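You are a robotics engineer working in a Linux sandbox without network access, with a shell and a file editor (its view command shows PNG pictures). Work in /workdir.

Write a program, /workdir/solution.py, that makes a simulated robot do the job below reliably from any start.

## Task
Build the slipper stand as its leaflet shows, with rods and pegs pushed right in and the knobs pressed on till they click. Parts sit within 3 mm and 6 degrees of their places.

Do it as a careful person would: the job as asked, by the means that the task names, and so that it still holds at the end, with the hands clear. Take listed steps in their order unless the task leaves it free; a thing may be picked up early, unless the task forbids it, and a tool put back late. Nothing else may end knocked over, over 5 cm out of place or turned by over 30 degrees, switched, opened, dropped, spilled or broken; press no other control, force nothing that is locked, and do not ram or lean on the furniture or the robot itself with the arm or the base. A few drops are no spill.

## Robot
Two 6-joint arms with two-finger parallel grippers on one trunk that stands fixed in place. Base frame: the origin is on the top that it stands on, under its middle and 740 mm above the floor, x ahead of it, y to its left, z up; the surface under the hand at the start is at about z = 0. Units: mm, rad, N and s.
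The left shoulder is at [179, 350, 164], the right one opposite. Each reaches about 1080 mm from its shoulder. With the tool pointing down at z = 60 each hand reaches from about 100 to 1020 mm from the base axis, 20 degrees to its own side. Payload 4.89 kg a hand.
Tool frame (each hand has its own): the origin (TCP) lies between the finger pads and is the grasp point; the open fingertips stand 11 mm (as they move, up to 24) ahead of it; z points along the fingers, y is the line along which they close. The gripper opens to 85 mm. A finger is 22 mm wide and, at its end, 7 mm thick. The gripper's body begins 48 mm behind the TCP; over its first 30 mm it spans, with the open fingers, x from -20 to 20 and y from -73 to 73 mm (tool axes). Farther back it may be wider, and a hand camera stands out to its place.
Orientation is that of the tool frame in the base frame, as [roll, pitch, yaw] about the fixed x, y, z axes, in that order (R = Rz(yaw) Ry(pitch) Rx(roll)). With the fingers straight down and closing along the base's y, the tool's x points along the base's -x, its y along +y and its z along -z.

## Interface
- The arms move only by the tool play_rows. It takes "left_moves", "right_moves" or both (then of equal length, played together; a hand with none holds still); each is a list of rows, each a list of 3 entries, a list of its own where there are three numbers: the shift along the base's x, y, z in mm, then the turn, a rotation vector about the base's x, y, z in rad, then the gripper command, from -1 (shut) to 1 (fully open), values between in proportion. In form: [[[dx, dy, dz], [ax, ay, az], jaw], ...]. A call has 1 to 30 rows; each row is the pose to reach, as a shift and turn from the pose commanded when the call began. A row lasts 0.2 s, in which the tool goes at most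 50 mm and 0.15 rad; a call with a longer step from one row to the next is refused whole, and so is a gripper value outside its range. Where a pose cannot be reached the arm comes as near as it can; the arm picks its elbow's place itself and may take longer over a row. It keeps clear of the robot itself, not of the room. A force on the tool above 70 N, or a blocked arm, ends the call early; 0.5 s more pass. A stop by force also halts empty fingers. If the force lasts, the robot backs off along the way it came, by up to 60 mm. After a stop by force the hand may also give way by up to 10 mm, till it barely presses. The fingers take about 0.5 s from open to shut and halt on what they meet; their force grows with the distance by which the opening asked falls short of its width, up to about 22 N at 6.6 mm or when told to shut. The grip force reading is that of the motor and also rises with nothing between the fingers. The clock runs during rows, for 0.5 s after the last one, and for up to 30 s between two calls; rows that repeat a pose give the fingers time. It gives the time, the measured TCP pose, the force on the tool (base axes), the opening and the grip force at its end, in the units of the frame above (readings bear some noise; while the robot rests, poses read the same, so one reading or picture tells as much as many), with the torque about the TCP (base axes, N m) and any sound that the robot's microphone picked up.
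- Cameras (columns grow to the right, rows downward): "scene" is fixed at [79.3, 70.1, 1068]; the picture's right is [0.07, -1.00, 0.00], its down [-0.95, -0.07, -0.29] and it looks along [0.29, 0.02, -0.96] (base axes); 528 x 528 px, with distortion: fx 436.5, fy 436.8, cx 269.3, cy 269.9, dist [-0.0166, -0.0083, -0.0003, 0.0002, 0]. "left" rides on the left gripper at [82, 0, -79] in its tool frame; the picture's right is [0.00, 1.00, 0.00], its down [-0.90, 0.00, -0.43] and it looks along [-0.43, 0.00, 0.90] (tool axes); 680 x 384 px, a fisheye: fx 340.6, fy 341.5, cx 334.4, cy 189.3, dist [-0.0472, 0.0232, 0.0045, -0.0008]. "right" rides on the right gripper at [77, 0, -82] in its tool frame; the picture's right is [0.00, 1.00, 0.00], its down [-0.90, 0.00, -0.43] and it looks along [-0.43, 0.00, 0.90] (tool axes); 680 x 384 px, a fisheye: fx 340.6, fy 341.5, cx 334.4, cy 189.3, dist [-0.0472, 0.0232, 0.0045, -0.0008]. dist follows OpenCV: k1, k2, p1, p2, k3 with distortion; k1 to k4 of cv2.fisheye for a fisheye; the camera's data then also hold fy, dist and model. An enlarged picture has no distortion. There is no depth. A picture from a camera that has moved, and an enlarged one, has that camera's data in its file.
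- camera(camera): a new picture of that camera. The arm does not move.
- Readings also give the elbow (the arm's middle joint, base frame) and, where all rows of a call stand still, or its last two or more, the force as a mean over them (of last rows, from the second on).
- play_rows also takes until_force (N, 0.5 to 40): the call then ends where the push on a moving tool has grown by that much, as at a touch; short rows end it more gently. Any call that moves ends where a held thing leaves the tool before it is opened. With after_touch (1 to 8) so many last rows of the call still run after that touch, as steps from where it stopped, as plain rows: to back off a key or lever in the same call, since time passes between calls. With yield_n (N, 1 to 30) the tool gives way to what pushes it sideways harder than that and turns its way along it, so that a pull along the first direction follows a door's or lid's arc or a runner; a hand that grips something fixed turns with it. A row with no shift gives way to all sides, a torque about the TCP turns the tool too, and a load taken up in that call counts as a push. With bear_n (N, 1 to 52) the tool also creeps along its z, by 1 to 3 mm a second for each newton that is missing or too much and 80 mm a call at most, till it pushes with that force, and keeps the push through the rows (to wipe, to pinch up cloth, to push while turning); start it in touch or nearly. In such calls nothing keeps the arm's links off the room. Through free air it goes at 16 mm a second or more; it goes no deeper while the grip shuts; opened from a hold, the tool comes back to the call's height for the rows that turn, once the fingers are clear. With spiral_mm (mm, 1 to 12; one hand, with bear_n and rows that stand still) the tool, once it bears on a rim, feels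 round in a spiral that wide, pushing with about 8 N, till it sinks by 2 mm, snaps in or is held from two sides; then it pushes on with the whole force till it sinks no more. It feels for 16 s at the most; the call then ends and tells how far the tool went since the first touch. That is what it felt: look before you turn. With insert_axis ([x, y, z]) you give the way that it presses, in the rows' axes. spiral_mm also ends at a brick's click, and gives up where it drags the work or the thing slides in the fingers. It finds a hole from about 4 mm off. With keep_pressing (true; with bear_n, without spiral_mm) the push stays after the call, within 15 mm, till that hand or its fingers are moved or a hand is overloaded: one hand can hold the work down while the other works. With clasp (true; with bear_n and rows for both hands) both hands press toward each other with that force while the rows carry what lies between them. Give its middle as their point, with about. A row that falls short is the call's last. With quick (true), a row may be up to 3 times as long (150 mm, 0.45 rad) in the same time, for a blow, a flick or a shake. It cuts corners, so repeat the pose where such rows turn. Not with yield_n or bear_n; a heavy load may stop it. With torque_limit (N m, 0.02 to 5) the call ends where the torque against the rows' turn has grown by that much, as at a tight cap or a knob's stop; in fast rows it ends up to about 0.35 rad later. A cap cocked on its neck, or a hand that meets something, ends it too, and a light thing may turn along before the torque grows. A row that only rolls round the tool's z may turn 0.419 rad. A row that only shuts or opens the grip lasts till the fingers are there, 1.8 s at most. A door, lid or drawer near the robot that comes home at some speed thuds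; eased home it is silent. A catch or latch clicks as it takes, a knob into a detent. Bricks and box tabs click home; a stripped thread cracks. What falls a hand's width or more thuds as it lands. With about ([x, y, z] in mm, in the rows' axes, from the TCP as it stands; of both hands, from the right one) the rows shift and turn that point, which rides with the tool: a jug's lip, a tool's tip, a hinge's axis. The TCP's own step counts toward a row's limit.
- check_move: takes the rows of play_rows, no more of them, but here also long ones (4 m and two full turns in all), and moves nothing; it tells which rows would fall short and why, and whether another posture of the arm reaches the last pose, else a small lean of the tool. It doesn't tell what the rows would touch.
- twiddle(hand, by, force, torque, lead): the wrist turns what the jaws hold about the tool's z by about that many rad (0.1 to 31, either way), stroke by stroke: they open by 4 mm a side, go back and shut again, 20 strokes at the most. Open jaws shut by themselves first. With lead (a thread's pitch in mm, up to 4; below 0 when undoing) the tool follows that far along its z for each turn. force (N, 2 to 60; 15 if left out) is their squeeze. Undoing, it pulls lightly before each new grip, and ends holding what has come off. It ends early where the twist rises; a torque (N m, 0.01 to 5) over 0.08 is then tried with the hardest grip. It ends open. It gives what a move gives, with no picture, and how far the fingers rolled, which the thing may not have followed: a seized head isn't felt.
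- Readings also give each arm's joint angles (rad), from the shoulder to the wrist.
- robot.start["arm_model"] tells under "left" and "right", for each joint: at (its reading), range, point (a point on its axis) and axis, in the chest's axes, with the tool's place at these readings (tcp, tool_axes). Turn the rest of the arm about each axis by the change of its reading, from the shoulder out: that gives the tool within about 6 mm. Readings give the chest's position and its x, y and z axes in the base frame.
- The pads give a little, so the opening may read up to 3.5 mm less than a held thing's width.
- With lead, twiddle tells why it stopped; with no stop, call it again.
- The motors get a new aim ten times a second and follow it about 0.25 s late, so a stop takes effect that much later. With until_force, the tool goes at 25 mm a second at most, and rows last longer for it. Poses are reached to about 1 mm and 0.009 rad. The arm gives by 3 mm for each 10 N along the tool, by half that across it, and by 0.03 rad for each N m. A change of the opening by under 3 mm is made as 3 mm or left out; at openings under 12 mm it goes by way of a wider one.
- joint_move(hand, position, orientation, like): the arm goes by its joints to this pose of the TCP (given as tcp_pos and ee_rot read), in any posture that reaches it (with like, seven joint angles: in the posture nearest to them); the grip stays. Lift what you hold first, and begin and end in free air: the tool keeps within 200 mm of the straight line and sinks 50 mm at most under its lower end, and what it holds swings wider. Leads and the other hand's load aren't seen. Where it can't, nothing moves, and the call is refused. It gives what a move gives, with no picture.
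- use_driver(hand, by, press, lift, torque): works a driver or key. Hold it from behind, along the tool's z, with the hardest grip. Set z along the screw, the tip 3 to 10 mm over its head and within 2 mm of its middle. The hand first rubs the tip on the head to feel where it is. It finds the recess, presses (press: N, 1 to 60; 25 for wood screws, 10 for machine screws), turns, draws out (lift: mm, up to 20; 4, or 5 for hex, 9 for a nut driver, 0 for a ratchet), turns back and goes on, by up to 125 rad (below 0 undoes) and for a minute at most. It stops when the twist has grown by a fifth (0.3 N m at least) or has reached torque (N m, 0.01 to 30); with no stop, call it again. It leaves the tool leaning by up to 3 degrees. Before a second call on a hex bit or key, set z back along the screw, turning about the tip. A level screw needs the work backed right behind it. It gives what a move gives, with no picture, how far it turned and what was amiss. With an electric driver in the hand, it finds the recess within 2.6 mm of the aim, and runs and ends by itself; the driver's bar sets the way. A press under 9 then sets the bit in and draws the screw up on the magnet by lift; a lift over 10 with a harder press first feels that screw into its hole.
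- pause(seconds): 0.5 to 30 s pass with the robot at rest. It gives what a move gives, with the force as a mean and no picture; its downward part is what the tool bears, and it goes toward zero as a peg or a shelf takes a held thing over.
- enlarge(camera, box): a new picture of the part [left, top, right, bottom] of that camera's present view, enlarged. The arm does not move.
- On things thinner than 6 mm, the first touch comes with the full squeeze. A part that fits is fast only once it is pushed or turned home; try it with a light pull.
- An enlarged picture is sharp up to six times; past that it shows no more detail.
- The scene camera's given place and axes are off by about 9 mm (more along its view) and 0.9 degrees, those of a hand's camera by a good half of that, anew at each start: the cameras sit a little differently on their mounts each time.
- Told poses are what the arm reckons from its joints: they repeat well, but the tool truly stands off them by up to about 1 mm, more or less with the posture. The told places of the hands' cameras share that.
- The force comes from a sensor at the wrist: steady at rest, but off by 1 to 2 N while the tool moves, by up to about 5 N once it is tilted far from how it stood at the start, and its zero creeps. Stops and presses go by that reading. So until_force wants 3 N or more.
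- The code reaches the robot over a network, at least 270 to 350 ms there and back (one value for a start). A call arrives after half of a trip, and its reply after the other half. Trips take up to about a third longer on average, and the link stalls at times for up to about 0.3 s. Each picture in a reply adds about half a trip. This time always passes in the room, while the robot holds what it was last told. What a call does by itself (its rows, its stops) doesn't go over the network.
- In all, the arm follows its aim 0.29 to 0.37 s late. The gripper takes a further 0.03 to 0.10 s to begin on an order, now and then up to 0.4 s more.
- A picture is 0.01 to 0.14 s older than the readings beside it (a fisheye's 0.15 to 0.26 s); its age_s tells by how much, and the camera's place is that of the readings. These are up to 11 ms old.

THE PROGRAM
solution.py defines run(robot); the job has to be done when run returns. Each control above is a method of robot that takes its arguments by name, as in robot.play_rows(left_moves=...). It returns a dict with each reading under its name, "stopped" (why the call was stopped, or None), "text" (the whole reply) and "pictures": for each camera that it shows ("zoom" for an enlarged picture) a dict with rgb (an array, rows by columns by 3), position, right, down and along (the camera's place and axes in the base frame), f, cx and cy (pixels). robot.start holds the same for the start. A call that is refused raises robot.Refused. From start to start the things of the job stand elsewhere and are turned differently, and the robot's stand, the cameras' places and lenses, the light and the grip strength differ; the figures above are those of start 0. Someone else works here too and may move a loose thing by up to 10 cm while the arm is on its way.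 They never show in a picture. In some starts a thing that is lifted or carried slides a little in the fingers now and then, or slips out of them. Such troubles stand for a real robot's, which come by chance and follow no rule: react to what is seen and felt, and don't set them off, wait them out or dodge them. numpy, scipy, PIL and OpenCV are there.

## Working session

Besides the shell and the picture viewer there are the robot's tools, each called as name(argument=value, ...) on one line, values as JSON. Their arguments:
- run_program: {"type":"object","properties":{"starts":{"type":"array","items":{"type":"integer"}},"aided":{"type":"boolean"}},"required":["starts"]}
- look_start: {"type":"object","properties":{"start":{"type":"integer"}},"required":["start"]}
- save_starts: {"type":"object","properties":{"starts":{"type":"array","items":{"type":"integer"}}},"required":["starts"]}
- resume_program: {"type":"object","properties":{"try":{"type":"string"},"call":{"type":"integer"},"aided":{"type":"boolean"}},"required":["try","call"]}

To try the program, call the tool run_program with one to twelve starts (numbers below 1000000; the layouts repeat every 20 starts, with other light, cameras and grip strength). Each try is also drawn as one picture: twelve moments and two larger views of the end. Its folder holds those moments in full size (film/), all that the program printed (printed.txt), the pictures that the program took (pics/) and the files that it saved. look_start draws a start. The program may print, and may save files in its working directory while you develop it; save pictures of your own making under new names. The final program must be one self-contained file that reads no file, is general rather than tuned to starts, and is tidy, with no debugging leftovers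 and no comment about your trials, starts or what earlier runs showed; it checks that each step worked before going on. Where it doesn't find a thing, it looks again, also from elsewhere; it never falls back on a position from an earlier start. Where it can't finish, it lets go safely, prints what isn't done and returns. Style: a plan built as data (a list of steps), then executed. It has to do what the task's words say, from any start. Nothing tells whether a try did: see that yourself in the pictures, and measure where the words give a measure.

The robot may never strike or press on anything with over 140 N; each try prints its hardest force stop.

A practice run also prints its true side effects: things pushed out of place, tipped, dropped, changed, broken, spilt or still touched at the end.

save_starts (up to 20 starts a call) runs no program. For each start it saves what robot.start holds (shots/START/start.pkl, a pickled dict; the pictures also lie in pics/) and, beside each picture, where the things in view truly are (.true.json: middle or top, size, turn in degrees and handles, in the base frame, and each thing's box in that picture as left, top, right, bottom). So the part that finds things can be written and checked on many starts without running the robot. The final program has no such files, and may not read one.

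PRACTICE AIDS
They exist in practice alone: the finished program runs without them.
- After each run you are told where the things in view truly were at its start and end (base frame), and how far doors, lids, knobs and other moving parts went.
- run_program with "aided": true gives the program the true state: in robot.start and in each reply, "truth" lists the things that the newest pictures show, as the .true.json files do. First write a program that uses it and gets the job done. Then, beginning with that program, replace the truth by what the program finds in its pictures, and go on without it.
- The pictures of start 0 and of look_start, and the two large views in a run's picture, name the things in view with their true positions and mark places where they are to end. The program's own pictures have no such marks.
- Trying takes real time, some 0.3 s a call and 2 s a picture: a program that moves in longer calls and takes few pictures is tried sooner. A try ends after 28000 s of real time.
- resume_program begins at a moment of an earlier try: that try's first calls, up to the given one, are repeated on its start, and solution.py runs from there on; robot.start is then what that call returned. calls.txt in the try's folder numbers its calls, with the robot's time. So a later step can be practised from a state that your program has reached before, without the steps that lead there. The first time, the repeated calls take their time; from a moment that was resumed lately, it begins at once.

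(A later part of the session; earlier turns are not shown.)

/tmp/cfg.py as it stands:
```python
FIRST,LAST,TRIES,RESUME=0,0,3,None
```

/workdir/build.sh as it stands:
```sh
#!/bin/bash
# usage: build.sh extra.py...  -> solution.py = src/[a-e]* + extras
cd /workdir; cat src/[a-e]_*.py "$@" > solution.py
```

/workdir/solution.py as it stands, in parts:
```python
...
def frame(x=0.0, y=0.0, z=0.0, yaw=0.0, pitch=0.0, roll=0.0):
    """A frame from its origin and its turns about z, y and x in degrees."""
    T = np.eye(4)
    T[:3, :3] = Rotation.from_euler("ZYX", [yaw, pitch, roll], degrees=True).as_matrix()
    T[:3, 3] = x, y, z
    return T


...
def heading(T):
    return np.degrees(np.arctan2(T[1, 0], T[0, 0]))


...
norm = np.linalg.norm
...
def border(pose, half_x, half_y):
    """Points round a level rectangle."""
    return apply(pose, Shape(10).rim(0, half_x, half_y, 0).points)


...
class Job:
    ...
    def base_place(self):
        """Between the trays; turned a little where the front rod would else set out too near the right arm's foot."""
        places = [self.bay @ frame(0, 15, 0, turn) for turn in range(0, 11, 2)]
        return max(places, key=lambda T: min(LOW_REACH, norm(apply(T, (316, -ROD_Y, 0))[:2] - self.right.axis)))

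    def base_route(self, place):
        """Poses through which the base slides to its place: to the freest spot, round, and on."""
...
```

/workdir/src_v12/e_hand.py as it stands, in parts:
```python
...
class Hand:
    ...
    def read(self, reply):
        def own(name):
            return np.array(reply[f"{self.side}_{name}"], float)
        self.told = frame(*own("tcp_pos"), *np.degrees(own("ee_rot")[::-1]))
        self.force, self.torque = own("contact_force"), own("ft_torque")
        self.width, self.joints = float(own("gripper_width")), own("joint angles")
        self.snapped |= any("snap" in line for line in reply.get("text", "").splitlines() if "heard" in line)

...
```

run_program(starts=[376,374,369,366,381,379,362,363,364,365,367,368])

```text
start 376: the program ran to its end; ended at 973 s after 596 calls; force stops 0; side effects: none; picture: runs/087_start376/film.png
truly, at the start (base frame, mm): slipper stand base middle [221.0, 122.0, 12.0], turned 84.0 degrees; heel plate middle [361.0, 371.0, 20.0], turned -88.0 degrees; cross rail middle [363.0, -199.0, 20.0], turned -88.0 degrees; slipper sign middle [431.0, -136.0, 22.0], turned -88.0 degrees; side board middle [349.0, 543.0, 86.0], turned -88.0 degrees; brass rod middle [253.0, -206.0, 22.0], turned 2.0 degrees; locking peg middle [237.0, 346.0, 22.0], turned -177.0 degrees; side board middle [352.0, 483.0, 86.0], turned -88.0 degrees; brass rod middle [298.0, -204.0, 22.0], turned 2.0 degrees; locking peg middle [436.0, -276.0, 22.0], turned -169.0 degrees; rod knob middle [231.0, 509.0, 22.0], turned 3.0 degrees; rod knob middle [234.0, 439.0, 22.0], turned 3.0 degrees; board tray middle [319.0, 430.0, 11.0], turned -88.0 degrees; rod tray middle [345.0, -200.0, 10.0],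 turned -88.0 degrees; slipper stand leaflet middle [554.0, 124.0, 133.0], turned -88.0 degrees
truly, at the end (base frame, mm): slipper stand base middle [338.0, 122.0, 12.0], turned -88.0 degrees; heel plate middle [339.0, 121.0, 33.0], turned -88.0 degrees; cross rail middle [339.0, 121.0, 141.0], turned -88.0 degrees; slipper sign middle [339.0, 121.0, 155.0], turned -88.0 degrees; side board middle [336.0, 202.0, 88.0], turned -88.0 degrees; brass rod middle [392.0, 120.0, 115.0], turned 2.0 degrees; locking peg middle [337.0, 211.0, 152.0], turned 2.0 degrees; side board middle [341.0, 40.0, 88.0], turned -88.0 degrees; brass rod middle [285.0, 117.0, 115.0], turned 1.0 degrees; locking peg middle [342.0, 31.0, 152.0], turned 1.0 degrees; rod knob middle [282.0, 219.0, 115.0], turned -179.0 degrees; rod knob middle [389.0, 222.0, 115.0], turned -178.0 degrees; board tray middle [319.0, 430.0, 11.0], turned -88.0 degrees; rod tray middle [345.0, -200.0, 10.0], turned -88.0 degrees; slipper stand leaflet middle [554.0, 124.0, 133.0], turned -88.0 degrees
The slipper stand is built.

start 374: the program ran to its end; ended at 1017 s after 621 calls; force stops 0; side effects: none; picture: runs/087_start374/film.png
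truly, at the start (base frame, mm): slipper stand base middle [186.0, -14.0, 12.0], turned -102.0 degrees; heel plate middle [313.0, 254.0, 20.0], turned -90.0 degrees; cross rail middle [319.0, -295.0, 19.0], turned 90.0 degrees; slipper sign middle [361.0, -256.0, 22.0], turned -90.0 degrees; side board middle [307.0, 427.0, 86.0], turned -90.0 degrees; brass rod middle [180.0, -318.0, 22.0], turned 0.0 degrees; locking peg middle [188.0, 234.0, 22.0], turned -179.0 degrees; side board middle [307.0, 366.0, 86.0], turned -90.0 degrees; brass rod middle [225.0, -318.0, 22.0], turned 0.0 degrees; locking peg middle [361.0, -396.0, 22.0], turned -172.0 degrees; rod knob middle [188.0, 397.0, 22.0], turned 0.0 degrees; rod knob middle [188.0, 327.0, 22.0], turned 0.0 degrees; slipper stand leaflet middle [495.0, 0.0, 133.0], turned -90.0 degrees; rod tray middle [273.0, -316.0, 10.0], turned -90.0 degrees
truly, at the end (base frame, mm): slipper stand base middle [284.0, -6.0, 12.0], turned -82.0 degrees; heel plate middle [285.0, -6.0, 33.0], turned -82.0 degrees; cross rail middle [285.0, -6.0, 141.0], turned 98.0 degrees; slipper sign middle [285.0, -6.0, 155.0], turned -82.0 degrees; side board middle [273.0, 75.0, 88.0], turned -82.0 degrees; brass rod middle [231.0, -16.0, 115.0], turned 8.0 degrees; locking peg middle [273.0, 83.0, 152.0], turned 8.0 degrees; side board middle [295.0, -86.0, 88.0], turned -82.0 degrees; brass rod middle [338.0, 0.0, 115.0], turned -172.0 degrees; locking peg middle [297.0, -95.0, 152.0], turned -172.0 degrees; rod knob middle [218.0, 86.0, 115.0], turned -172.0 degrees; rod knob middle [324.0, 101.0, 115.0], turned -172.0 degrees; board tray middle [272.0, 315.0, 11.0], turned -90.0 degrees; rod tray middle [273.0, -316.0, 10.0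], turned -90.0 degrees; slipper stand leaflet middle [495.0, 0.0, 133.0], turned -90.0 degrees
The slipper stand is built.

start 369: the program ran to its end; ended at 294 s after 146 calls; force stops 0; side effects: none; picture: runs/087_start369/film.png
truly, at the start (base frame, mm): slipper stand base middle [225.0, 122.0, 12.0], turned -42.0 degrees; heel plate middle [342.0, 364.0, 20.0], turned -91.0 degrees; cross rail middle [314.0, -206.0, 20.0], turned -91.0 degrees; slipper sign middle [384.0, -147.0, 22.0], turned -91.0 degrees; side board middle [339.0, 536.0, 86.0], turned -91.0 degrees; brass rod middle [203.0, -207.0, 22.0], turned -1.0 degrees; locking peg middle [217.0, 345.0, 22.0], turned 180.0 degrees; side board middle [339.0, 476.0, 86.0], turned -91.0 degrees; brass rod middle [248.0, -208.0, 22.0], turned -1.0 degrees; locking peg middle [383.0, -287.0, 22.0], turned -172.0 degrees; rod knob middle [220.0, 508.0, 22.0], turned 0.0 degrees; rod knob middle [219.0, 438.0, 22.0], turned 0.0 degrees; slipper stand leaflet middle [521.0, 107.0, 133.0], turned -91.0 degrees; board tray middle [303.0, 424.0, 11.0], turned -91.0 degrees; rod tray middle [296.0, -206.0, 10.0], turned -91.0 degrees
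truly, at the end (base frame, mm): slipper stand base middle [218.0, 147.0, 12.0], turned -41.0 degrees; heel plate middle [342.0, 364.0, 20.0], turned -91.0 degrees; cross rail middle [314.0, -206.0, 20.0], turned -91.0 degrees; slipper sign middle [384.0, -147.0, 22.0], turned -91.0 degrees; side board middle [339.0, 536.0, 86.0], turned -91.0 degrees; brass rod middle [203.0, -207.0, 22.0], turned -1.0 degrees; locking peg middle [217.0, 345.0, 22.0], turned 180.0 degrees; side board middle [339.0, 476.0, 86.0], turned -91.0 degrees; brass rod middle [248.0, -208.0, 22.0], turned -1.0 degrees; locking peg middle [383.0, -287.0, 22.0], turned -172.0 degrees; rod knob middle [220.0, 508.0, 22.0], turned 0.0 degrees; rod knob middle [219.0, 438.0, 22.0], turned 0.0 degrees; board tray middle [303.0, 424.0, 11.0], turned -91.0 degrees; rod tray middle [296.0, -206.0, 10.0], turned -91.0 degrees; slipper stand leaflet middle [521.0, 107.0, 133.0], turned -91.0 degrees
base, label to the front: the base is not where it was
base, label to the front: the base lies too near the robot
base, label to the front: the base lies too near the robot
base, label to the front: the base lies too near the robot
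base, label to the front: the base lies too near the robot
base, label to the front: the base lies too near the robot
Not done: base, label to the front; heel plate; right side board; left side board; back rod; front rod; back knob; front knob; side boards upright; cross rail; right peg; left peg; pegs right in; sign; last check

start 366: the program ran to its end; ended at 936 s after 566 calls; force stops 0; side effects: none; picture: runs/087_start366/film.png
truly, at the start (base frame, mm): slipper stand base middle [220.0, 102.0, 12.0], turned 12.0 degrees; heel plate middle [402.0, 344.0, 20.0], turned -92.0 degrees; cross rail middle [355.0, -225.0, 20.0], turned -92.0 degrees; slipper sign middle [427.0, -168.0, 22.0], turned -92.0 degrees; side board middle [404.0, 516.0, 86.0], turned -93.0 degrees; brass rod middle [244.0, -222.0, 22.0], turned -2.0 degrees; locking peg middle [276.0, 329.0, 22.0], turned 178.0 degrees; side board middle [401.0, 456.0, 86.0], turned -92.0 degrees; brass rod middle [289.0, -224.0, 22.0], turned -2.0 degrees; locking peg middle [421.0, -307.0, 22.0], turned -174.0 degrees; rod knob middle [284.0, 492.0, 22.0], turned -2.0 degrees; rod knob middle [281.0, 422.0, 22.0], turned -2.0 degrees; slipper stand leaflet middle [572.0, 81.0, 133.0], turned -92.0 degrees; rod tray middle [337.0, -224.0, 10.0], turned -92.0 degrees; board tray middle [364.0, 406.0, 11.0], turned -93.0 degrees
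truly, at the end (base frame, mm): slipper stand base middle [362.0, 91.0, 12.0], turned -95.0 degrees; heel plate middle [362.0, 91.0, 33.0], turned -95.0 degrees; cross rail middle [361.0, 91.0, 141.0], turned -95.0 degrees; slipper sign middle [361.0, 91.0, 155.0], turned -95.0 degrees; side board middle [369.0, 172.0, 88.0], turned -95.0 degrees; brass rod middle [416.0, 84.0, 115.0], turned -5.0 degrees; locking peg middle [370.0, 180.0, 152.0], turned -5.0 degrees; side board middle [355.0, 11.0, 88.0], turned -95.0 degrees; brass rod middle [308.0, 94.0, 115.0], turned -5.0 degrees; locking peg middle [355.0, 1.0, 152.0], turned -5.0 degrees; rod knob middle [317.0, 196.0, 115.0], turned 175.0 degrees; rod knob middle [424.0, 187.0, 115.0], turned 175.0 degrees; board tray middle [364.0, 406.0, 11.0], turned -93.0 degrees; rod tray middle [337.0, -224.0, 10.0], turned -92.0 degrees; slipper stand leaflet middle [572.0, 81.0, 133.0], turned -92.0 degrees
The slipper stand is built.

start 381: the program ran to its end; ended at 987 s after 563 calls; force stops 0; side effects: none; picture: runs/087_start381/film.png
truly, at the start (base frame, mm): slipper stand base middle [236.0, 58.0, 12.0], turned -25.0 degrees; heel plate middle [409.0, 282.0, 20.0], turned -87.0 degrees; cross rail middle [424.0, -205.0, 19.0], turned -72.0 degrees; slipper sign middle [487.0, -224.0, 22.0], turned -87.0 degrees; side board middle [394.0, 454.0, 86.0], turned -87.0 degrees; brass rod middle [310.0, -297.0, 22.0], turned 3.0 degrees; locking peg middle [285.0, 255.0, 22.0], turned -176.0 degrees; side board middle [397.0, 394.0, 86.0], turned -87.0 degrees; brass rod middle [355.0, -294.0, 22.0], turned 3.0 degrees; locking peg middle [495.0, -364.0, 22.0], turned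 -169.0 degrees; rod knob middle [277.0, 417.0, 22.0], turned 4.0 degrees; rod knob middle [281.0, 347.0, 22.0], turned 4.0 degrees; slipper stand leaflet middle [605.0, 38.0, 133.0], turned -87.0 degrees; rod tray middle [402.0, -289.0, 10.0], turned -87.0 degrees; board tray middle [365.0, 340.0, 11.0], turned -87.0 degrees
truly, at the end (base frame, mm): slipper stand base middle [389.0, 21.0, 12.0], turned -85.0 degrees; heel plate middle [389.0, 21.0, 33.0], turned -85.0 degrees; cross rail middle [389.0, 21.0, 141.0], turned -86.0 degrees; slipper sign middle [389.0, 20.0, 155.0], turned -85.0 degrees; side board middle [382.0, 102.0, 88.0], turned -85.0 degrees; brass rod middle [335.0, 14.0, 115.0], turned 5.0 degrees; locking peg middle [381.0, 110.0, 152.0], turned -175.0 degrees; side board middle [395.0, -59.0, 88.0], turned -86.0 degrees; brass rod middle [442.0, 23.0, 115.0], turned 5.0 degrees; locking peg middle [396.0, -69.0, 152.0], turned -175.0 degrees; rod knob middle [326.0, 116.0, 115.0], turned -175.0 degrees; rod knob middle [434.0, 125.0, 115.0], turned -175.0 degrees; board tray middle [365.0, 340.0, 11.0], turned -87.0 degrees; rod tray middle [402.0, -289.0, 10.0], turned -87.0 degrees; slipper stand leaflet middle [605.0, 38.0, 133.0], turned -87.0 degrees
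The slipper stand is built.

start 379: the program ran to its end; ended at 933 s after 576 calls; force stops 0; side effects: none; picture: runs/087_start379/film.png
truly, at the start (base frame, mm): slipper stand base middle [278.0, 151.0, 12.0], turned 149.0 degrees; heel plate middle [370.0, 377.0, 20.0], turned -91.0 degrees; cross rail middle [334.0, -192.0, 20.0], turned -91.0 degrees; slipper sign middle [405.0, -134.0, 22.0], turned -91.0 degrees; side board middle [369.0, 549.0, 86.0], turned -91.0 degrees; brass rod middle [223.0, -192.0, 22.0], turned -1.0 degrees; locking peg middle [244.0, 360.0, 22.0], turned 179.0 degrees; side board middle [367.0, 489.0, 86.0], turned -91.0 degrees; brass rod middle [268.0, -193.0, 22.0], turned -1.0 degrees; locking peg middle [402.0, -274.0, 22.0], turned -173.0 degrees; rod knob middle [249.0, 523.0, 22.0], turned -1.0 degrees; rod knob middle [247.0, 453.0, 22.0], turned -1.0 degrees; slipper stand leaflet middle [545.0, 118.0, 133.0], turned -91.0 degrees; board tray middle [331.0, 438.0, 11.0], turned -91.0 degrees; rod tray middle [316.0, -192.0, 10.0], turned -91.0 degrees
truly, at the end (base frame, mm): slipper stand base middle [337.0, 115.0, 12.0], turned -91.0 degrees; heel plate middle [337.0, 115.0, 33.0], turned -91.0 degrees; cross rail middle [337.0, 115.0, 141.0], turned -90.0 degrees; slipper sign middle [337.0, 115.0, 155.0], turned -90.0 degrees; side board middle [338.0, 196.0, 88.0], turned -91.0 degrees; brass rod middle [391.0, 112.0, 115.0], turned 179.0 degrees; locking peg middle [338.0, 205.0, 152.0], turned 0.0 degrees; side board middle [336.0, 34.0, 88.0], turned -90.0 degrees; brass rod middle [284.0, 113.0, 115.0], turned -1.0 degrees; locking peg middle [337.0, 24.0, 152.0],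 turned 0.0 degrees; rod knob middle [285.0, 216.0, 115.0], turned 179.0 degrees; rod knob middle [393.0, 215.0, 115.0], turned 179.0 degrees; board tray middle [331.0, 438.0, 11.0], turned -91.0 degrees; rod tray middle [316.0, -192.0, 10.0], turned -91.0 degrees; slipper stand leaflet middle [545.0, 118.0, 133.0], turned -91.0 degrees
The slipper stand is built.

start 362: the program ran to its end; ended at 962 s after 574 calls; force stops 0; side effects: none; picture: runs/087_start362/film.png
truly, at the start (base frame, mm): slipper stand base middle [200.0, 41.0, 12.0], turned 100.0 degrees; heel plate middle [458.0, 282.0, 20.0], turned -97.0 degrees; cross rail middle [371.0, -282.0, 20.0], turned -97.0 degrees; slipper sign middle [448.0, -230.0, 22.0], turned -97.0 degrees; side board middle [473.0, 453.0, 86.0], turned -97.0 degrees; brass rod middle [261.0, -272.0, 22.0], turned -7.0 degrees; locking peg middle [332.0, 276.0, 22.0], turned 174.0 degrees; side board middle [466.0, 394.0, 86.0], turned -97.0 degrees; brass rod middle [306.0, -277.0, 22.0], turned -6.0 degrees; locking peg middle [432.0, -369.0, 22.0], turned -178.0 degrees; rod knob middle [352.0, 438.0, 22.0], turned -6.0 degrees; rod knob middle [344.0, 368.0, 22.0], turned -6.0 degrees; slipper stand leaflet middle [610.0, 8.0, 133.0], turned -97.0 degrees; board tray middle [425.0, 346.0, 11.0], turned -97.0 degrees; rod tray middle [353.0, -280.0, 10.0], turned -97.0 degrees; blue plug middle [571.0, -697.0, 8.0], turned -90.0 degrees
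truly, at the end (base frame, mm): slipper stand base middle [400.0, 27.0, 12.0], turned -96.0 degrees; heel plate middle [400.0, 27.0, 33.0], turned -96.0 degrees; cross rail middle [401.0, 28.0, 141.0], turned -97.0 degrees; slipper sign middle [401.0, 28.0, 155.0], turned -97.0 degrees; side board middle [409.0, 108.0, 88.0], turned -96.0 degrees; brass rod middle [454.0, 19.0, 115.0], turned 174.0 degrees; locking peg middle [411.0, 118.0, 152.0], turned 171.0 degrees; side board middle [391.0, -53.0, 88.0], turned -96.0 degrees; brass rod middle [347.0, 31.0, 115.0], turned -7.0 degrees; locking peg middle [391.0, -62.0, 152.0], turned -6.0 degrees; rod knob middle [358.0, 133.0, 115.0], turned -6.0 degrees; rod knob middle [465.0, 121.0, 115.0], turned -6.0 degrees; board tray middle [426.0, 346.0, 11.0], turned -97.0 degrees; rod tray middle [353.0, -280.0, 10.0], turned -97.0 degrees
The slipper stand is built.

start 363: the program ran to its end; ended at 962 s after 575 calls; force stops 0; side effects: none; picture: runs/087_start363/film.png
truly, at the start (base frame, mm): slipper stand base middle [260.0, 59.0, 12.0], turned -166.0 degrees; heel plate middle [379.0, 336.0, 20.0], turned -88.0 degrees; cross rail middle [374.0, -235.0, 20.0], turned -88.0 degrees; slipper sign middle [443.0, -173.0, 22.0], turned -88.0 degrees; side board middle [369.0, 507.0, 86.0], turned -88.0 degrees; brass rod middle [264.0, -241.0, 22.0], turned 2.0 degrees; locking peg middle [255.0, 312.0, 22.0], turned -178.0 degrees; side board middle [371.0, 447.0, 86.0], turned -88.0 degrees; brass rod middle [309.0, -239.0, 22.0], turned 2.0 degrees; locking peg middle [447.0, -313.0, 22.0], turned -170.0 degrees; rod knob middle [251.0, 475.0, 22.0], turned 2.0 degrees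; rod knob middle [253.0, 404.0, 22.0], turned 2.0 degrees; slipper stand leaflet middle [569.0, 86.0, 133.0], turned -88.0 degrees; rod tray middle [356.0, -235.0, 10.0], turned -88.0 degrees; board tray middle [337.0, 394.0, 11.0], turned -88.0 degrees
truly, at the end (base frame, mm): slipper stand base middle [360.0, 79.0, 12.0], turned -90.0 degrees; heel plate middle [360.0, 79.0, 33.0], turned -90.0 degrees; cross rail middle [359.0, 79.0, 141.0], turned -90.0 degrees; slipper sign middle [358.0, 80.0, 155.0], turned -90.0 degrees; side board middle [359.0, 160.0, 88.0], turned -90.0 degrees; brass rod middle [306.0, 77.0, 115.0], turned 0.0 degrees; locking peg middle [359.0, 169.0, 152.0], turned 0.0 degrees; side board middle [360.0, -2.0, 88.0], turned -90.0 degrees; brass rod middle [414.0, 77.0, 115.0], turned 0.0 degrees; locking peg middle [360.0, -11.0, 152.0], turned 0.0 degrees; rod knob middle [306.0, 179.0, 115.0], turned -180.0 degrees; rod knob middle [414.0, 179.0, 115.0], turned -180.0 degrees; board tray middle [338.0, 395.0, 11.0], turned -88.0 degrees; rod tray middle [356.0, -235.0, 10.0], turned -88.0 degrees; slipper stand leaflet middle [569.0, 86.0, 133.0], turned -88.0 degrees
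heel plate: the heel plate is not where it was
The slipper stand is built.

start 364: the program ran to its end; ended at 979 s after 565 calls; force stops 0; side effects: none; picture: runs/087_start364/film.png
truly, at the start (base frame, mm): slipper stand base middle [307.0, -22.0, 12.0], turned -56.0 degrees; heel plate middle [433.0, 231.0, 20.0], turned -91.0 degrees; cross rail middle [399.0, -338.0, 20.0], turned -91.0 degrees; slipper sign middle [470.0, -280.0, 22.0], turned -91.0 degrees; side board middle [432.0, 403.0, 86.0], turned -91.0 degrees; brass rod middle [289.0, -338.0, 22.0], turned -1.0 degrees; locking peg middle [308.0, 214.0, 22.0], turned 179.0 degrees; side board middle [430.0, 343.0, 86.0], turned -91.0 degrees; brass rod middle [334.0, -339.0, 22.0], turned -1.0 degrees; locking peg middle [468.0, -420.0, 22.0], turned -173.0 degrees; rod knob middle [312.0, 376.0, 22.0], turned -1.0 degrees; rod knob middle [311.0, 306.0, 22.0], turned -1.0 degrees; slipper stand leaflet middle [610.0, -28.0, 133.0], turned -91.0 degrees; rod tray middle [381.0, -338.0, 10.0], turned -91.0 degrees; blue plug middle [571.0, -747.0, 8.0], turned -90.0 degrees; board tray middle [394.0, 292.0, 11.0], turned -91.0 degrees
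truly, at the end (base frame, mm): slipper stand base middle [403.0, -19.0, 12.0], turned -92.0 degrees; heel plate middle [403.0, -18.0, 33.0], turned -92.0 degrees; cross rail middle [402.0, -19.0, 141.0], turned -92.0 degrees; slipper sign middle [402.0, -20.0, 155.0], turned -92.0 degrees; side board middle [405.0, 62.0, 88.0], turned -92.0 degrees; brass rod middle [457.0, -24.0, 115.0], turned -2.0 degrees; locking peg middle [405.0, 71.0, 152.0], turned 177.0 degrees; side board middle [399.0, -100.0, 88.0], turned -92.0 degrees; brass rod middle [348.0, -20.0, 115.0], turned -2.0 degrees; locking peg middle [399.0, -109.0, 152.0], turned 178.0 degrees; rod knob middle [352.0, 83.0, 115.0], turned -2.0 degrees; rod knob middle [461.0, 79.0, 115.0], turned -2.0 degrees; board tray middle [394.0, 293.0, 11.0], turned -91.0 degrees; rod tray middle [381.0, -338.0, 10.0], turned -91.0 degrees; slipper stand leaflet middle [610.0, -28.0, 133.0], turned -91.0 degrees
The slipper stand is built.

start 365: the program ran to its end; ended at 1096 s after 617 calls; force stops 0; side effects: none; picture: runs/087_start365/film.png
truly, at the start (base frame, mm): slipper stand base middle [220.0, 78.0, 12.0], turned -74.0 degrees; heel plate middle [381.0, 322.0, 20.0], turned -93.0 degrees; cross rail middle [340.0, -333.0, 19.0], turned -92.0 degrees; slipper sign middle [398.0, -190.0, 22.0], turned -93.0 degrees; side board middle [387.0, 494.0, 86.0], turned -94.0 degrees; brass rod middle [214.0, -241.0, 22.0], turned -3.0 degrees; locking peg middle [255.0, 310.0, 22.0], turned 177.0 degrees; side board middle [383.0, 435.0, 86.0], turned -93.0 degrees; brass rod middle [259.0, -243.0, 22.0], turned -3.0 degrees; locking peg middle [390.0, -329.0, 22.0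], turned -175.0 degrees; rod knob middle [266.0, 472.0, 22.0], turned -3.0 degrees; rod knob middle [262.0, 403.0, 22.0], turned -3.0 degrees; board tray middle [345.0, 385.0, 11.0], turned -94.0 degrees; slipper stand leaflet middle [547.0, 57.0, 133.0], turned -93.0 degrees; rod tray middle [307.0, -244.0, 10.0], turned -93.0 degrees
truly, at the end (base frame, mm): slipper stand base middle [334.0, 72.0, 12.0], turned -93.0 degrees; heel plate middle [333.0, 72.0, 33.0], turned -93.0 degrees; cross rail middle [334.0, 73.0, 141.0], turned -93.0 degrees; slipper sign middle [335.0, 73.0, 155.0], turned -93.0 degrees; side board middle [338.0, 153.0, 88.0], turned -93.0 degrees; brass rod middle [387.0, 67.0, 115.0], turned 177.0 degrees; locking peg middle [340.0, 163.0, 152.0], turned -3.0 degrees; side board middle [329.0, -8.0, 88.0], turned -94.0 degrees; brass rod middle [280.0, 73.0, 115.0], turned 177.0 degrees; locking peg middle [329.0, -17.0, 152.0], turned -4.0 degrees; rod knob middle [286.0, 175.0, 115.0], turned 177.0 degrees; rod knob middle [393.0, 169.0, 115.0], turned 177.0 degrees; board tray middle [345.0, 385.0, 11.0], turned -94.0 degrees; rod tray middle [306.0, -244.0, 10.0], turned -94.0 degrees; slipper stand leaflet middle [547.0, 57.0, 133.0], turned -93.0 degrees
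base, label to the front: the base is not where it was
The slipper stand is built.

start 367: the program ran to its end; ended at 983 s after 577 calls; force stops 0; side effects: none; picture: runs/087_start367/film.png
truly, at the start (base frame, mm): slipper stand base middle [276.0, 97.0, 12.0], turned 156.0 degrees; heel plate middle [378.0, 348.0, 20.0], turned -89.0 degrees; cross rail middle [366.0, -223.0, 20.0], turned -89.0 degrees; slipper sign middle [435.0, -162.0, 22.0], turned -89.0 degrees; side board middle [370.0, 519.0, 86.0], turned -89.0 degrees; brass rod middle [256.0, -227.0, 22.0], turned 1.0 degrees; locking peg middle [253.0, 325.0, 22.0], turned -178.0 degrees; side board middle [371.0, 459.0, 86.0], turned -89.0 degrees; brass rod middle [301.0, -226.0, 22.0], turned 1.0 degrees; locking peg middle [438.0, -301.0, 22.0], turned -171.0 degrees; rod knob middle [251.0, 488.0, 22.0], turned 1.0 degrees; rod knob middle [253.0, 418.0, 22.0], turned 1.0 degrees; slipper stand leaflet middle [564.0, 96.0, 133.0], turned -89.0 degrees; rod tray middle [348.0, -223.0, 10.0], turned -89.0 degrees; board tray middle [337.0, 407.0, 11.0], turned -89.0 degrees
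truly, at the end (base frame, mm): slipper stand base middle [355.0, 90.0, 12.0], turned -89.0 degrees; heel plate middle [356.0, 91.0, 33.0], turned -89.0 degrees; cross rail middle [355.0, 89.0, 141.0], turned -89.0 degrees; slipper sign middle [355.0, 88.0, 155.0], turned -89.0 degrees; side board middle [353.0, 171.0, 88.0], turned -89.0 degrees; brass rod middle [301.0, 86.0, 115.0], turned 2.0 degrees; locking peg middle [352.0, 179.0, 152.0], turned 1.0 degrees; side board middle [357.0, 9.0, 88.0], turned -89.0 degrees; brass rod middle [409.0, 89.0, 115.0], turned 1.0 degrees; locking peg middle [357.0, -1.0, 152.0], turned -179.0 degrees; rod knob middle [298.0, 189.0, 115.0], turned -178.0 degrees; rod knob middle [406.0, 191.0, 115.0], turned -179.0 degrees; board tray middle [336.0, 407.0, 11.0], turned -89.0 degrees; rod tray middle [348.0, -223.0, 10.0], turned -89.0 degrees; slipper stand leaflet middle [564.0, 96.0, 133.0], turned -89.0 degrees
The slipper stand is built.

start 368: the program ran to its end; ended at 999 s after 585 calls; force stops 0; side effects: none; picture: runs/087_start368/film.png
truly, at the start (base frame, mm): slipper stand base middle [263.0, 92.0, 12.0], turned 21.0 degrees; heel plate middle [453.0, 352.0, 20.0], turned -95.0 degrees; cross rail middle [378.0, -214.0, 20.0], turned -95.0 degrees; slipper sign middle [453.0, -161.0, 22.0], turned -95.0 degrees; side board middle [464.0, 523.0, 86.0], turned -95.0 degrees; brass rod middle [268.0, -206.0, 22.0], turned -5.0 degrees; locking peg middle [327.0, 343.0, 22.0], turned 175.0 degrees; side board middle [459.0, 463.0, 86.0], turned -95.0 degrees; brass rod middle [313.0, -210.0, 22.0], turned -5.0 degrees; locking peg middle [440.0, -300.0, 22.0], turned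 -177.0 degrees; rod knob middle [343.0, 505.0, 22.0], turned -5.0 degrees; rod knob middle [336.0, 435.0, 22.0], turned -5.0 degrees; slipper stand leaflet middle [611.0, 81.0, 133.0], turned -95.0 degrees; rod tray middle [360.0, -212.0, 10.0], turned -95.0 degrees; board tray middle [419.0, 415.0, 11.0], turned -95.0 degrees
truly, at the end (base frame, mm): slipper stand base middle [400.0, 100.0, 12.0], turned -95.0 degrees; heel plate middle [400.0, 99.0, 33.0], turned -95.0 degrees; cross rail middle [401.0, 100.0, 141.0], turned -94.0 degrees; slipper sign middle [401.0, 99.0, 155.0], turned -94.0 degrees; side board middle [406.0, 181.0, 88.0], turned -95.0 degrees; brass rod middle [454.0, 93.0, 115.0], turned -4.0 degrees; locking peg middle [407.0, 189.0, 152.0], turned 176.0 degrees; side board middle [394.0, 19.0, 88.0], turned -95.0 degrees; brass rod middle [346.0, 102.0, 115.0], turned -4.0 degrees; locking peg middle [393.0, 10.0, 152.0], turned 176.0 degrees; rod knob middle [354.0, 205.0, 115.0], turned -4.0 degrees; rod knob middle [462.0, 196.0, 115.0], turned -4.0 degrees; board tray middle [419.0, 415.0, 11.0], turned -95.0 degrees; rod tray middle [360.0, -212.0, 10.0], turned -95.0 degrees
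front knob: the knob is not where it was put
The slipper stand is built.
```

```bash
cd /workdir && ls runs/087_start369 runs/087_start369/pics | head -80; cut -c1-220 runs/087_start369/calls.txt | head -150
```

```text
runs/087_start369:
calls.txt
film
film.png
pics
printed.txt
solution.py

runs/087_start369/pics:
000_left.json
000_left.png
000_right.json
000_right.png
000_scene.json
000_scene.png
005_zoom.json
005_zoom.png
009_zoom.json
009_zoom.png
014_zoom.json
014_zoom.png
018_zoom.json
018_zoom.png
021_zoom.json
021_zoom.png
023_zoom.json
023_zoom.png
026_zoom.json
026_zoom.png
028_zoom.json
028_zoom.png
031_zoom.json
031_zoom.png
034_zoom.json
034_zoom.png
036_zoom.json
036_zoom.png
049_zoom.json
049_zoom.png
055_zoom.json
055_zoom.png
073_zoom.json
073_zoom.png
079_zoom.json
079_zoom.png
086_zoom.json
086_zoom.png
100_zoom.json
100_zoom.png
106_zoom.json
106_zoom.png
113_zoom.json
113_zoom.png
126_zoom.json
126_zoom.png
132_zoom.json
132_zoom.png
139_zoom.json
139_zoom.png
152_zoom.json
152_zoom.png
157_zoom.json
157_zoom.png
164_zoom.json
164_zoom.png
175_zoom.json
175_zoom.png
1 2.1 s play_rows
2 4.6 s play_rows
3 6.3 s play_rows
4 6.6 s enlarge
5 11.4 s play_rows
6 13.2 s play_rows
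7 13.6 s enlarge
8 18.0 s play_rows
9 19.2 s play_rows
10 22.4 s play_rows
11 22.8 s enlarge
12 24.9 s check_move
13 28.5 s play_rows
14 29.0 s enlarge
15 31.6 s play_rows
16 32.0 s enlarge
17 36.1 s play_rows
18 36.4 s enlarge
19 40.3 s play_rows
20 40.7 s enlarge
21 43.3 s play_rows
22 43.7 s enlarge
23 46.8 s play_rows
24 47.2 s enlarge
25 47.9 s check_move
26 49.5 s play_rows
27 49.9 s enlarge
28 51.7 s play_rows
29 52.1 s enlarge
30 53.7 s pause
31 55.1 s pause
32 57.0 s play_rows
33 60.0 s play_rows
34 65.9 s play_rows
35 67.1 s play_rows
36 70.6 s play_rows
37 73.8 s play_rows
38 74.2 s enlarge
39 79.0 s play_rows
40 79.6 s check_move
41 80.0 s check_move
42 82.7 s play_rows
43 83.0 s enlarge
44 85.5 s play_rows
45 87.4 s play_rows
46 89.4 s play_rows
47 91.2 s play_rows
48 97.6 s play_rows
49 98.8 s joint_move
50 100.2 s play_rows
51 101.4 s joint_move
52 103.3 s play_rows
53 104.7 s play_rows
54 108.1 s play_rows
55 111.3 s play_rows
56 111.7 s enlarge
57 114.6 s pause
58 116.0 s pause
59 119.2 s play_rows
60 122.5 s play_rows
61 122.8 s enlarge
62 127.6 s play_rows
63 128.2 s check_move
64 128.5 s check_move
65 128.9 s check_move
66 131.3 s play_rows
67 131.6 s enlarge
68 134.2 s play_rows
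69 136.0 s play_rows
70 138.1 s play_rows
71 140.3 s play_rows
72 143.9 s play_rows
73 145.2 s joint_move
74 147.0 s play_rows
75 148.4 s play_rows
76 151.8 s play_rows
77 155.0 s play_rows
78 155.4 s enlarge
79 158.3 s pause
80 159.7 s pause
81 163.0 s play_rows
82 166.3 s play_rows
83 166.7 s enlarge
84 171.5 s play_rows
85 172.0 s check_move
86 172.4 s check_move
87 172.7 s check_move
88 175.1 s play_rows
89 175.5 s enlarge
90 178.1 s play_rows
91 179.9 s play_rows
92 181.9 s play_rows
93 184.2 s play_rows
94 187.8 s play_rows
95 189.0 s joint_move
96 190.8 s play_rows
97 192.2 s play_rows
98 195.6 s play_rows
99 198.8 s play_rows
100 199.2 s enlarge
101 202.2 s pause
102 203.5 s pause
103 206.8 s play_rows
104 210.1 s play_rows
105 210.4 s enlarge
106 215.3 s play_rows
107 215.9 s check_move
108 216.3 s check_move
109 216.6 s check_move
110 219.0 s play_rows
111 219.4 s enlarge
112 222.1 s play_rows
113 223.9 s play_rows
114 225.9 s play_rows
115 228.1 s play_rows
116 231.7 s play_rows
117 232.9 s joint_move
118 234.7 s play_rows
119 236.1 s play_rows
120 239.6 s play_rows
121 242.9 s play_rows
122 243.3 s enlarge
123 246.4 s pause
124 247.8 s pause
125 251.0 s play_rows
126 254.3 s play_rows
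127 254.6 s enlarge
128 259.4 s play_rows
129 260.0 s check_move
130 260.4 s check_move
131 260.8 s check_move
132 263.2 s play_rows
133 263.6 s enlarge
134 266.1 s play_rows
135 267.9 s play_rows
136 269.8 s play_rows
137 272.0 s play_rows
138 275.4 s play_rows
139 277.7 s play_rows
140 279.2 s play_rows
141 282.6 s play_rows
142 285.8 s play_rows
143 286.1 s enlarge
144 289.1 s pause
145 290.4 s pause
146 293.7 s play_rows
```

View /workdir/runs/087_start369/film.png

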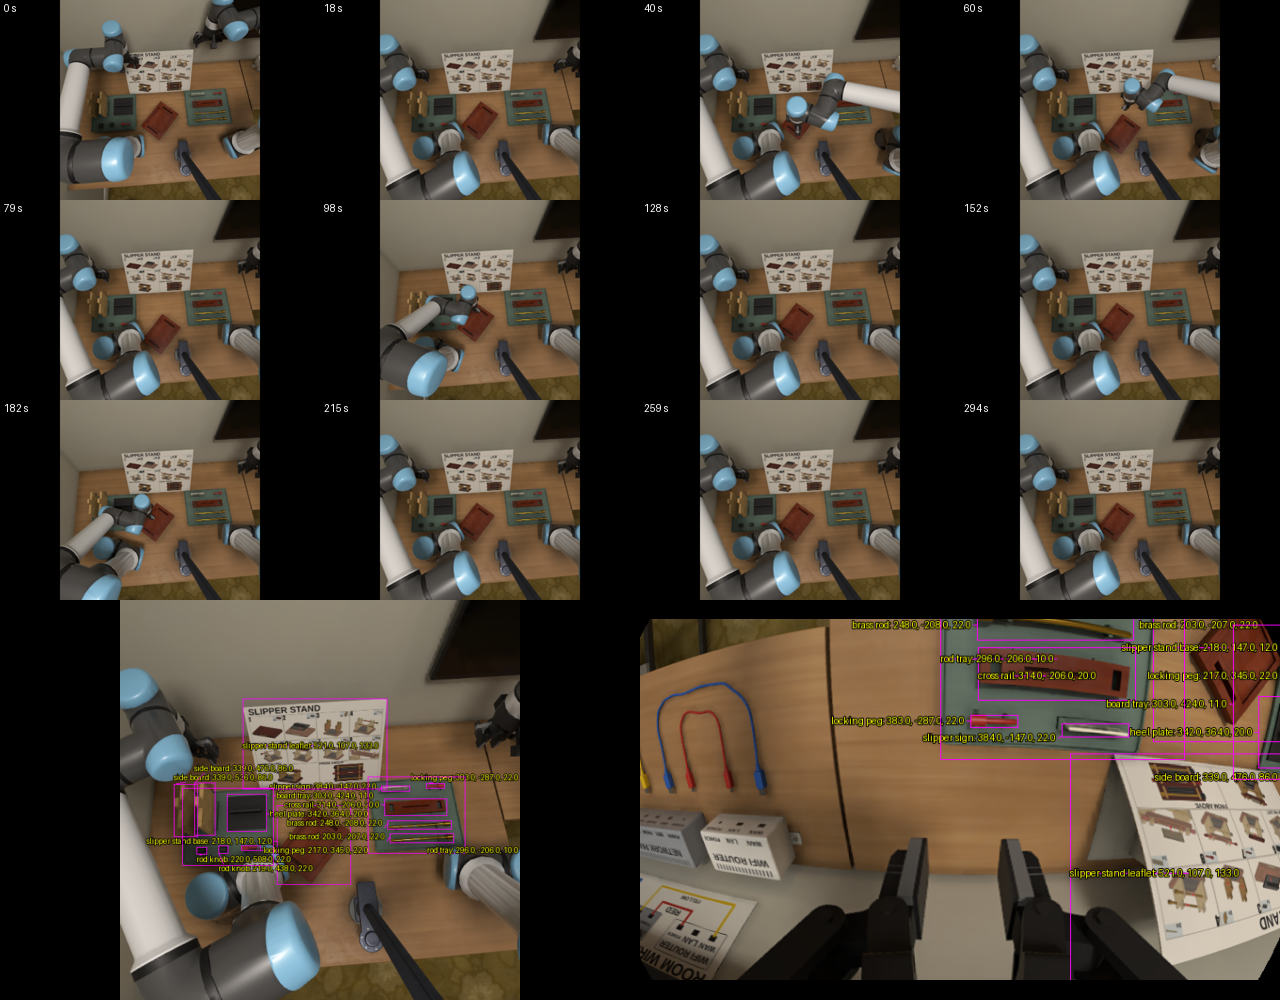

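```bash
cd /workdir; cat mk.sh; cat x17.py; python - <<'E'
import pickle,glob,numpy as np,json
p=sorted(glob.glob('shots/*/start.pkl'))[0]
s=pickle.load(open(p,'rb'))
for k in ('left','right'): print(k, s['arm_model'][k]['point'][0])
for n in (55,79,86,106,113,157,164):
    j=json.load(open(f'runs/087_start369/pics/{n:03d}_zoom.json')); print(n, np.round(j['position']))
E
```

```text
#!/bin/bash
# mk.sh first last tries [resume-run-folder]
cd /workdir
R=None; [ -n "$4" ] && R="'/workdir/runs/$4/state_$(($1-1)).pkl'"
echo "FIRST,LAST,TRIES,RESUME=$1,$2,$3,$R" > /tmp/cfg.py
./build.sh src/[f-z]_*.py dbg.py /tmp/cfg.py ${X:-x2.py}
def run(robot):
    import traceback
    job=Job(Spy(robot))
    try:
        job.survey()
        job.stand=job.find_base()
        p=job.stand[:2,3]
        table={(221,122):(150,175),(225,122):(155,160),(220,102):(165,160),(220,78):(140,120),(257,113):(170,165),(278,151):(190,175),(200,41):(130,30),(186,-14):(130,-30),(236,58):(175,110),(233,54):(172,70),(263,92):(185,150),(276,97):(195,150)}
        to=table[min(table,key=lambda k:norm(p-k))]
        job.base_route=lambda place:[frame(*to)]
        so=Hand.set_opening
        Hand.set_opening=lambda h,o: None if o==19 else so(h,o)
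        for k in range(2):
            job.park(job.right)
            try:
                job.draw_out(); break
            except Trouble as t:
                OUT.append(str(t)); job.recover(PLAN[0],t,True); job.stand=job.find_base()
        del job.base_route; Hand.set_opening=so
        job.stand=job.find_base()
        print('RES put at',pp(job.stand),'for',to); OUT.append(pp(job.stand))
        job.park(job.right); job.stand=None
        if not job.perform(PLAN[0]): OUT.append('GAVE UP')
    except Exception: print(traceback.format_exc()[-900:]); OUT.append('CRASH')
    print("RES",OUT); print(' '*2600)
left [60.0, 420.0, 0.0]
right [60.0, -420.0, 0.0]
55 [123. 217. 276.]
79 [252. 114. 520.]
86 [203. 253. 276.]
106 [252. 113. 519.]
113 [203. 252. 275.]
157 [252. 113. 519.]
164 [202. 251. 275.]
```

```bash
cd /workdir && ls shots | head -50; ls shots/9 shots/9/pics 2>/dev/null; python - <<'E'
import json,glob
f=glob.glob('shots/9/**/*scene*.true.json',recursive=True); print(f)
print(open(f[0]).read()[:900])
E
```

```text
0
1
10
11
12
13
14
15
16
17
18
19
2
3
4
5
6
7
8
9
shots/9:
pics
start.pkl

shots/9/pics:
000_left.json
000_left.png
000_left.true.json
000_right.json
000_right.png
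000_right.true.json
000_scene.json
000_scene.png
000_scene.true.json
['shots/9/pics/000_scene.true.json']
{"time_s": 0.0, "things": [{"name": "slipper stand base", "centre": [225.0, 122.0, 12.0], "size": [210.0, 150.0, 24.0], "yaw": -42.0, "tilt": 0, "foot_top_z": [0.0, 24.0], "box": [228, 254, 303, 326]}, {"name": "heel plate", "centre": [342.0, 364.0, 20.0], "size": [130.0, 120.0, 30.0], "yaw": -91.0, "tilt": 0, "foot_top_z": [5.0, 35.0]}, {"name": "cross rail", "centre": [314.0, -206.0, 20.0], "size": [200.0, 44.0, 14.0], "yaw": -91.0, "tilt": 0, "foot_top_z": [13.0, 27.0], "box": [337, 273, 402, 302]}, {"name": "slipper sign", "centre": [384.0, -147.0, 22.0], "size": [90.0, 4.0, 32.0], "yaw": -91.0, "tilt": 0, "foot_top_z": [6.0, 38.0], "box": [339, 258, 368, 269]}, {"name": "side board", "centre": [339.0, 536.0, 86.0], "size": [12.0, 140.0, 160.0], "yaw": -91.0, "tilt": 0, "foot_top_z": [6.0, 166.0], "box": [140, 194, 165, 222]}, {"name": "brass rod", "centre": [203.0, -207.0, 22.0], "s
```

```bash
cd /workdir && cat > t18.py <<'E'
import json,glob,pickle,numpy as np
from solution import *
class R: pass
for n in range(20):
    r=R(); r.start=pickle.load(open(f'shots/{n}/start.pkl','rb'))
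    j=Job(r)
    th={}
    for f in glob.glob(f'shots/{n}/pics/*.true.json'):
        for t in json.load(open(f))['things']: th[t['name']]=t
    F=lambda t:frame(*t['centre'][:2],0,t['yaw'])
    rt=F(th['rod tray']); lt=F(th['board tray']) if 'board tray' in th else rt@frame(-630)
    j.obstacles=[border(lt,148,125),border(rt,148,125),border(F(th['cross rail']),100,22)]
    j.bay=frame(*(lt[:2,3]+rt[:2,3])/2,0,heading(rt))
    out=[]
    for p in ((150,150),(218,147),(140,100)):
      for yaw in (-41,40,-90,140):
        j.stand=frame(*p,0,yaw)
        pv=j.base_route(j.base_place())[0]
        out.append(round(norm(pv[:2,3]-j.left.axis)))
    print(n,np.round(j.bay[:2,3]),out)
E
python t18.py
```

```text
0 [384. 114.] [423, 423, 453, 423, 423, 423, 453, 423, 423, 423, 453, 423]
1 [384.  26.] [474, 474, 516, 474, 474, 474, 516, 474, 474, 474, 516, 474]
2 [390.  33.] [487, 494, 516, 487, 494, 494, 516, 494, 487, 487, 516, 487]
3 [346.  80.] [435, 435, 451, 435, 435, 435, 451, 435, 427, 427, 451, 427]
4 [388. -23.] [541, 541, 557, 541, 541, 541, 557, 541, 541, 541, 557, 541]
5 [326.  70.] [428, 428, 446, 420, 428, 428, 446, 428, 420, 420, 446, 420]
6 [350.  91.] [419, 426, 446, 419, 426, 426, 446, 419, 419, 419, 446, 419]
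7 [342.  92.] [422, 422, 439, 422, 422, 422, 439, 422, 414, 414, 439, 414]
8 [390. 102.] [435, 435, 466, 435, 435, 442, 466, 435, 435, 435, 466, 435]
9 [300. 109.] [375, 383, 399, 375, 383, 383, 399, 383, 375, 375, 399, 375]
10 [370. 136.] [398, 398, 427, 398, 398, 398, 427, 398, 391, 398, 427, 391]
11 [382.  69.] [456, 464, 483, 456, 464, 464, 483, 464, 456, 456, 483, 456]
12 [387.   2.] [523, 523, 536, 523, 523, 523, 536, 523, 523, 523, 536, 523]
13 [326.  19.] [474, 474, 487, 474, 474, 474, 487, 474, 474, 474, 487, 474]
14 [273.  -1.] [468, 468, 476, 468, 468, 468, 476, 468, 468, 468, 476, 468]
15 [344. 121.] [392, 392, 420, 392, 392, 392, 420, 392, 392, 392, 420, 392]
16 [332. 115.] [390, 398, 415, 390, 398, 398, 415, 398, 390, 390, 415, 390]
17 [386.   0.] [524, 524, 538, 524, 524, 524, 538, 524, 524, 524, 538, 524]
18 [402. 117.] [436, 436, 465, 436, 436, 443, 465, 436, 436, 436, 465, 436]
19 [324. 123.] [377, 377, 404, 377, 377, 377, 404, 377, 377, 377, 404, 377]
```

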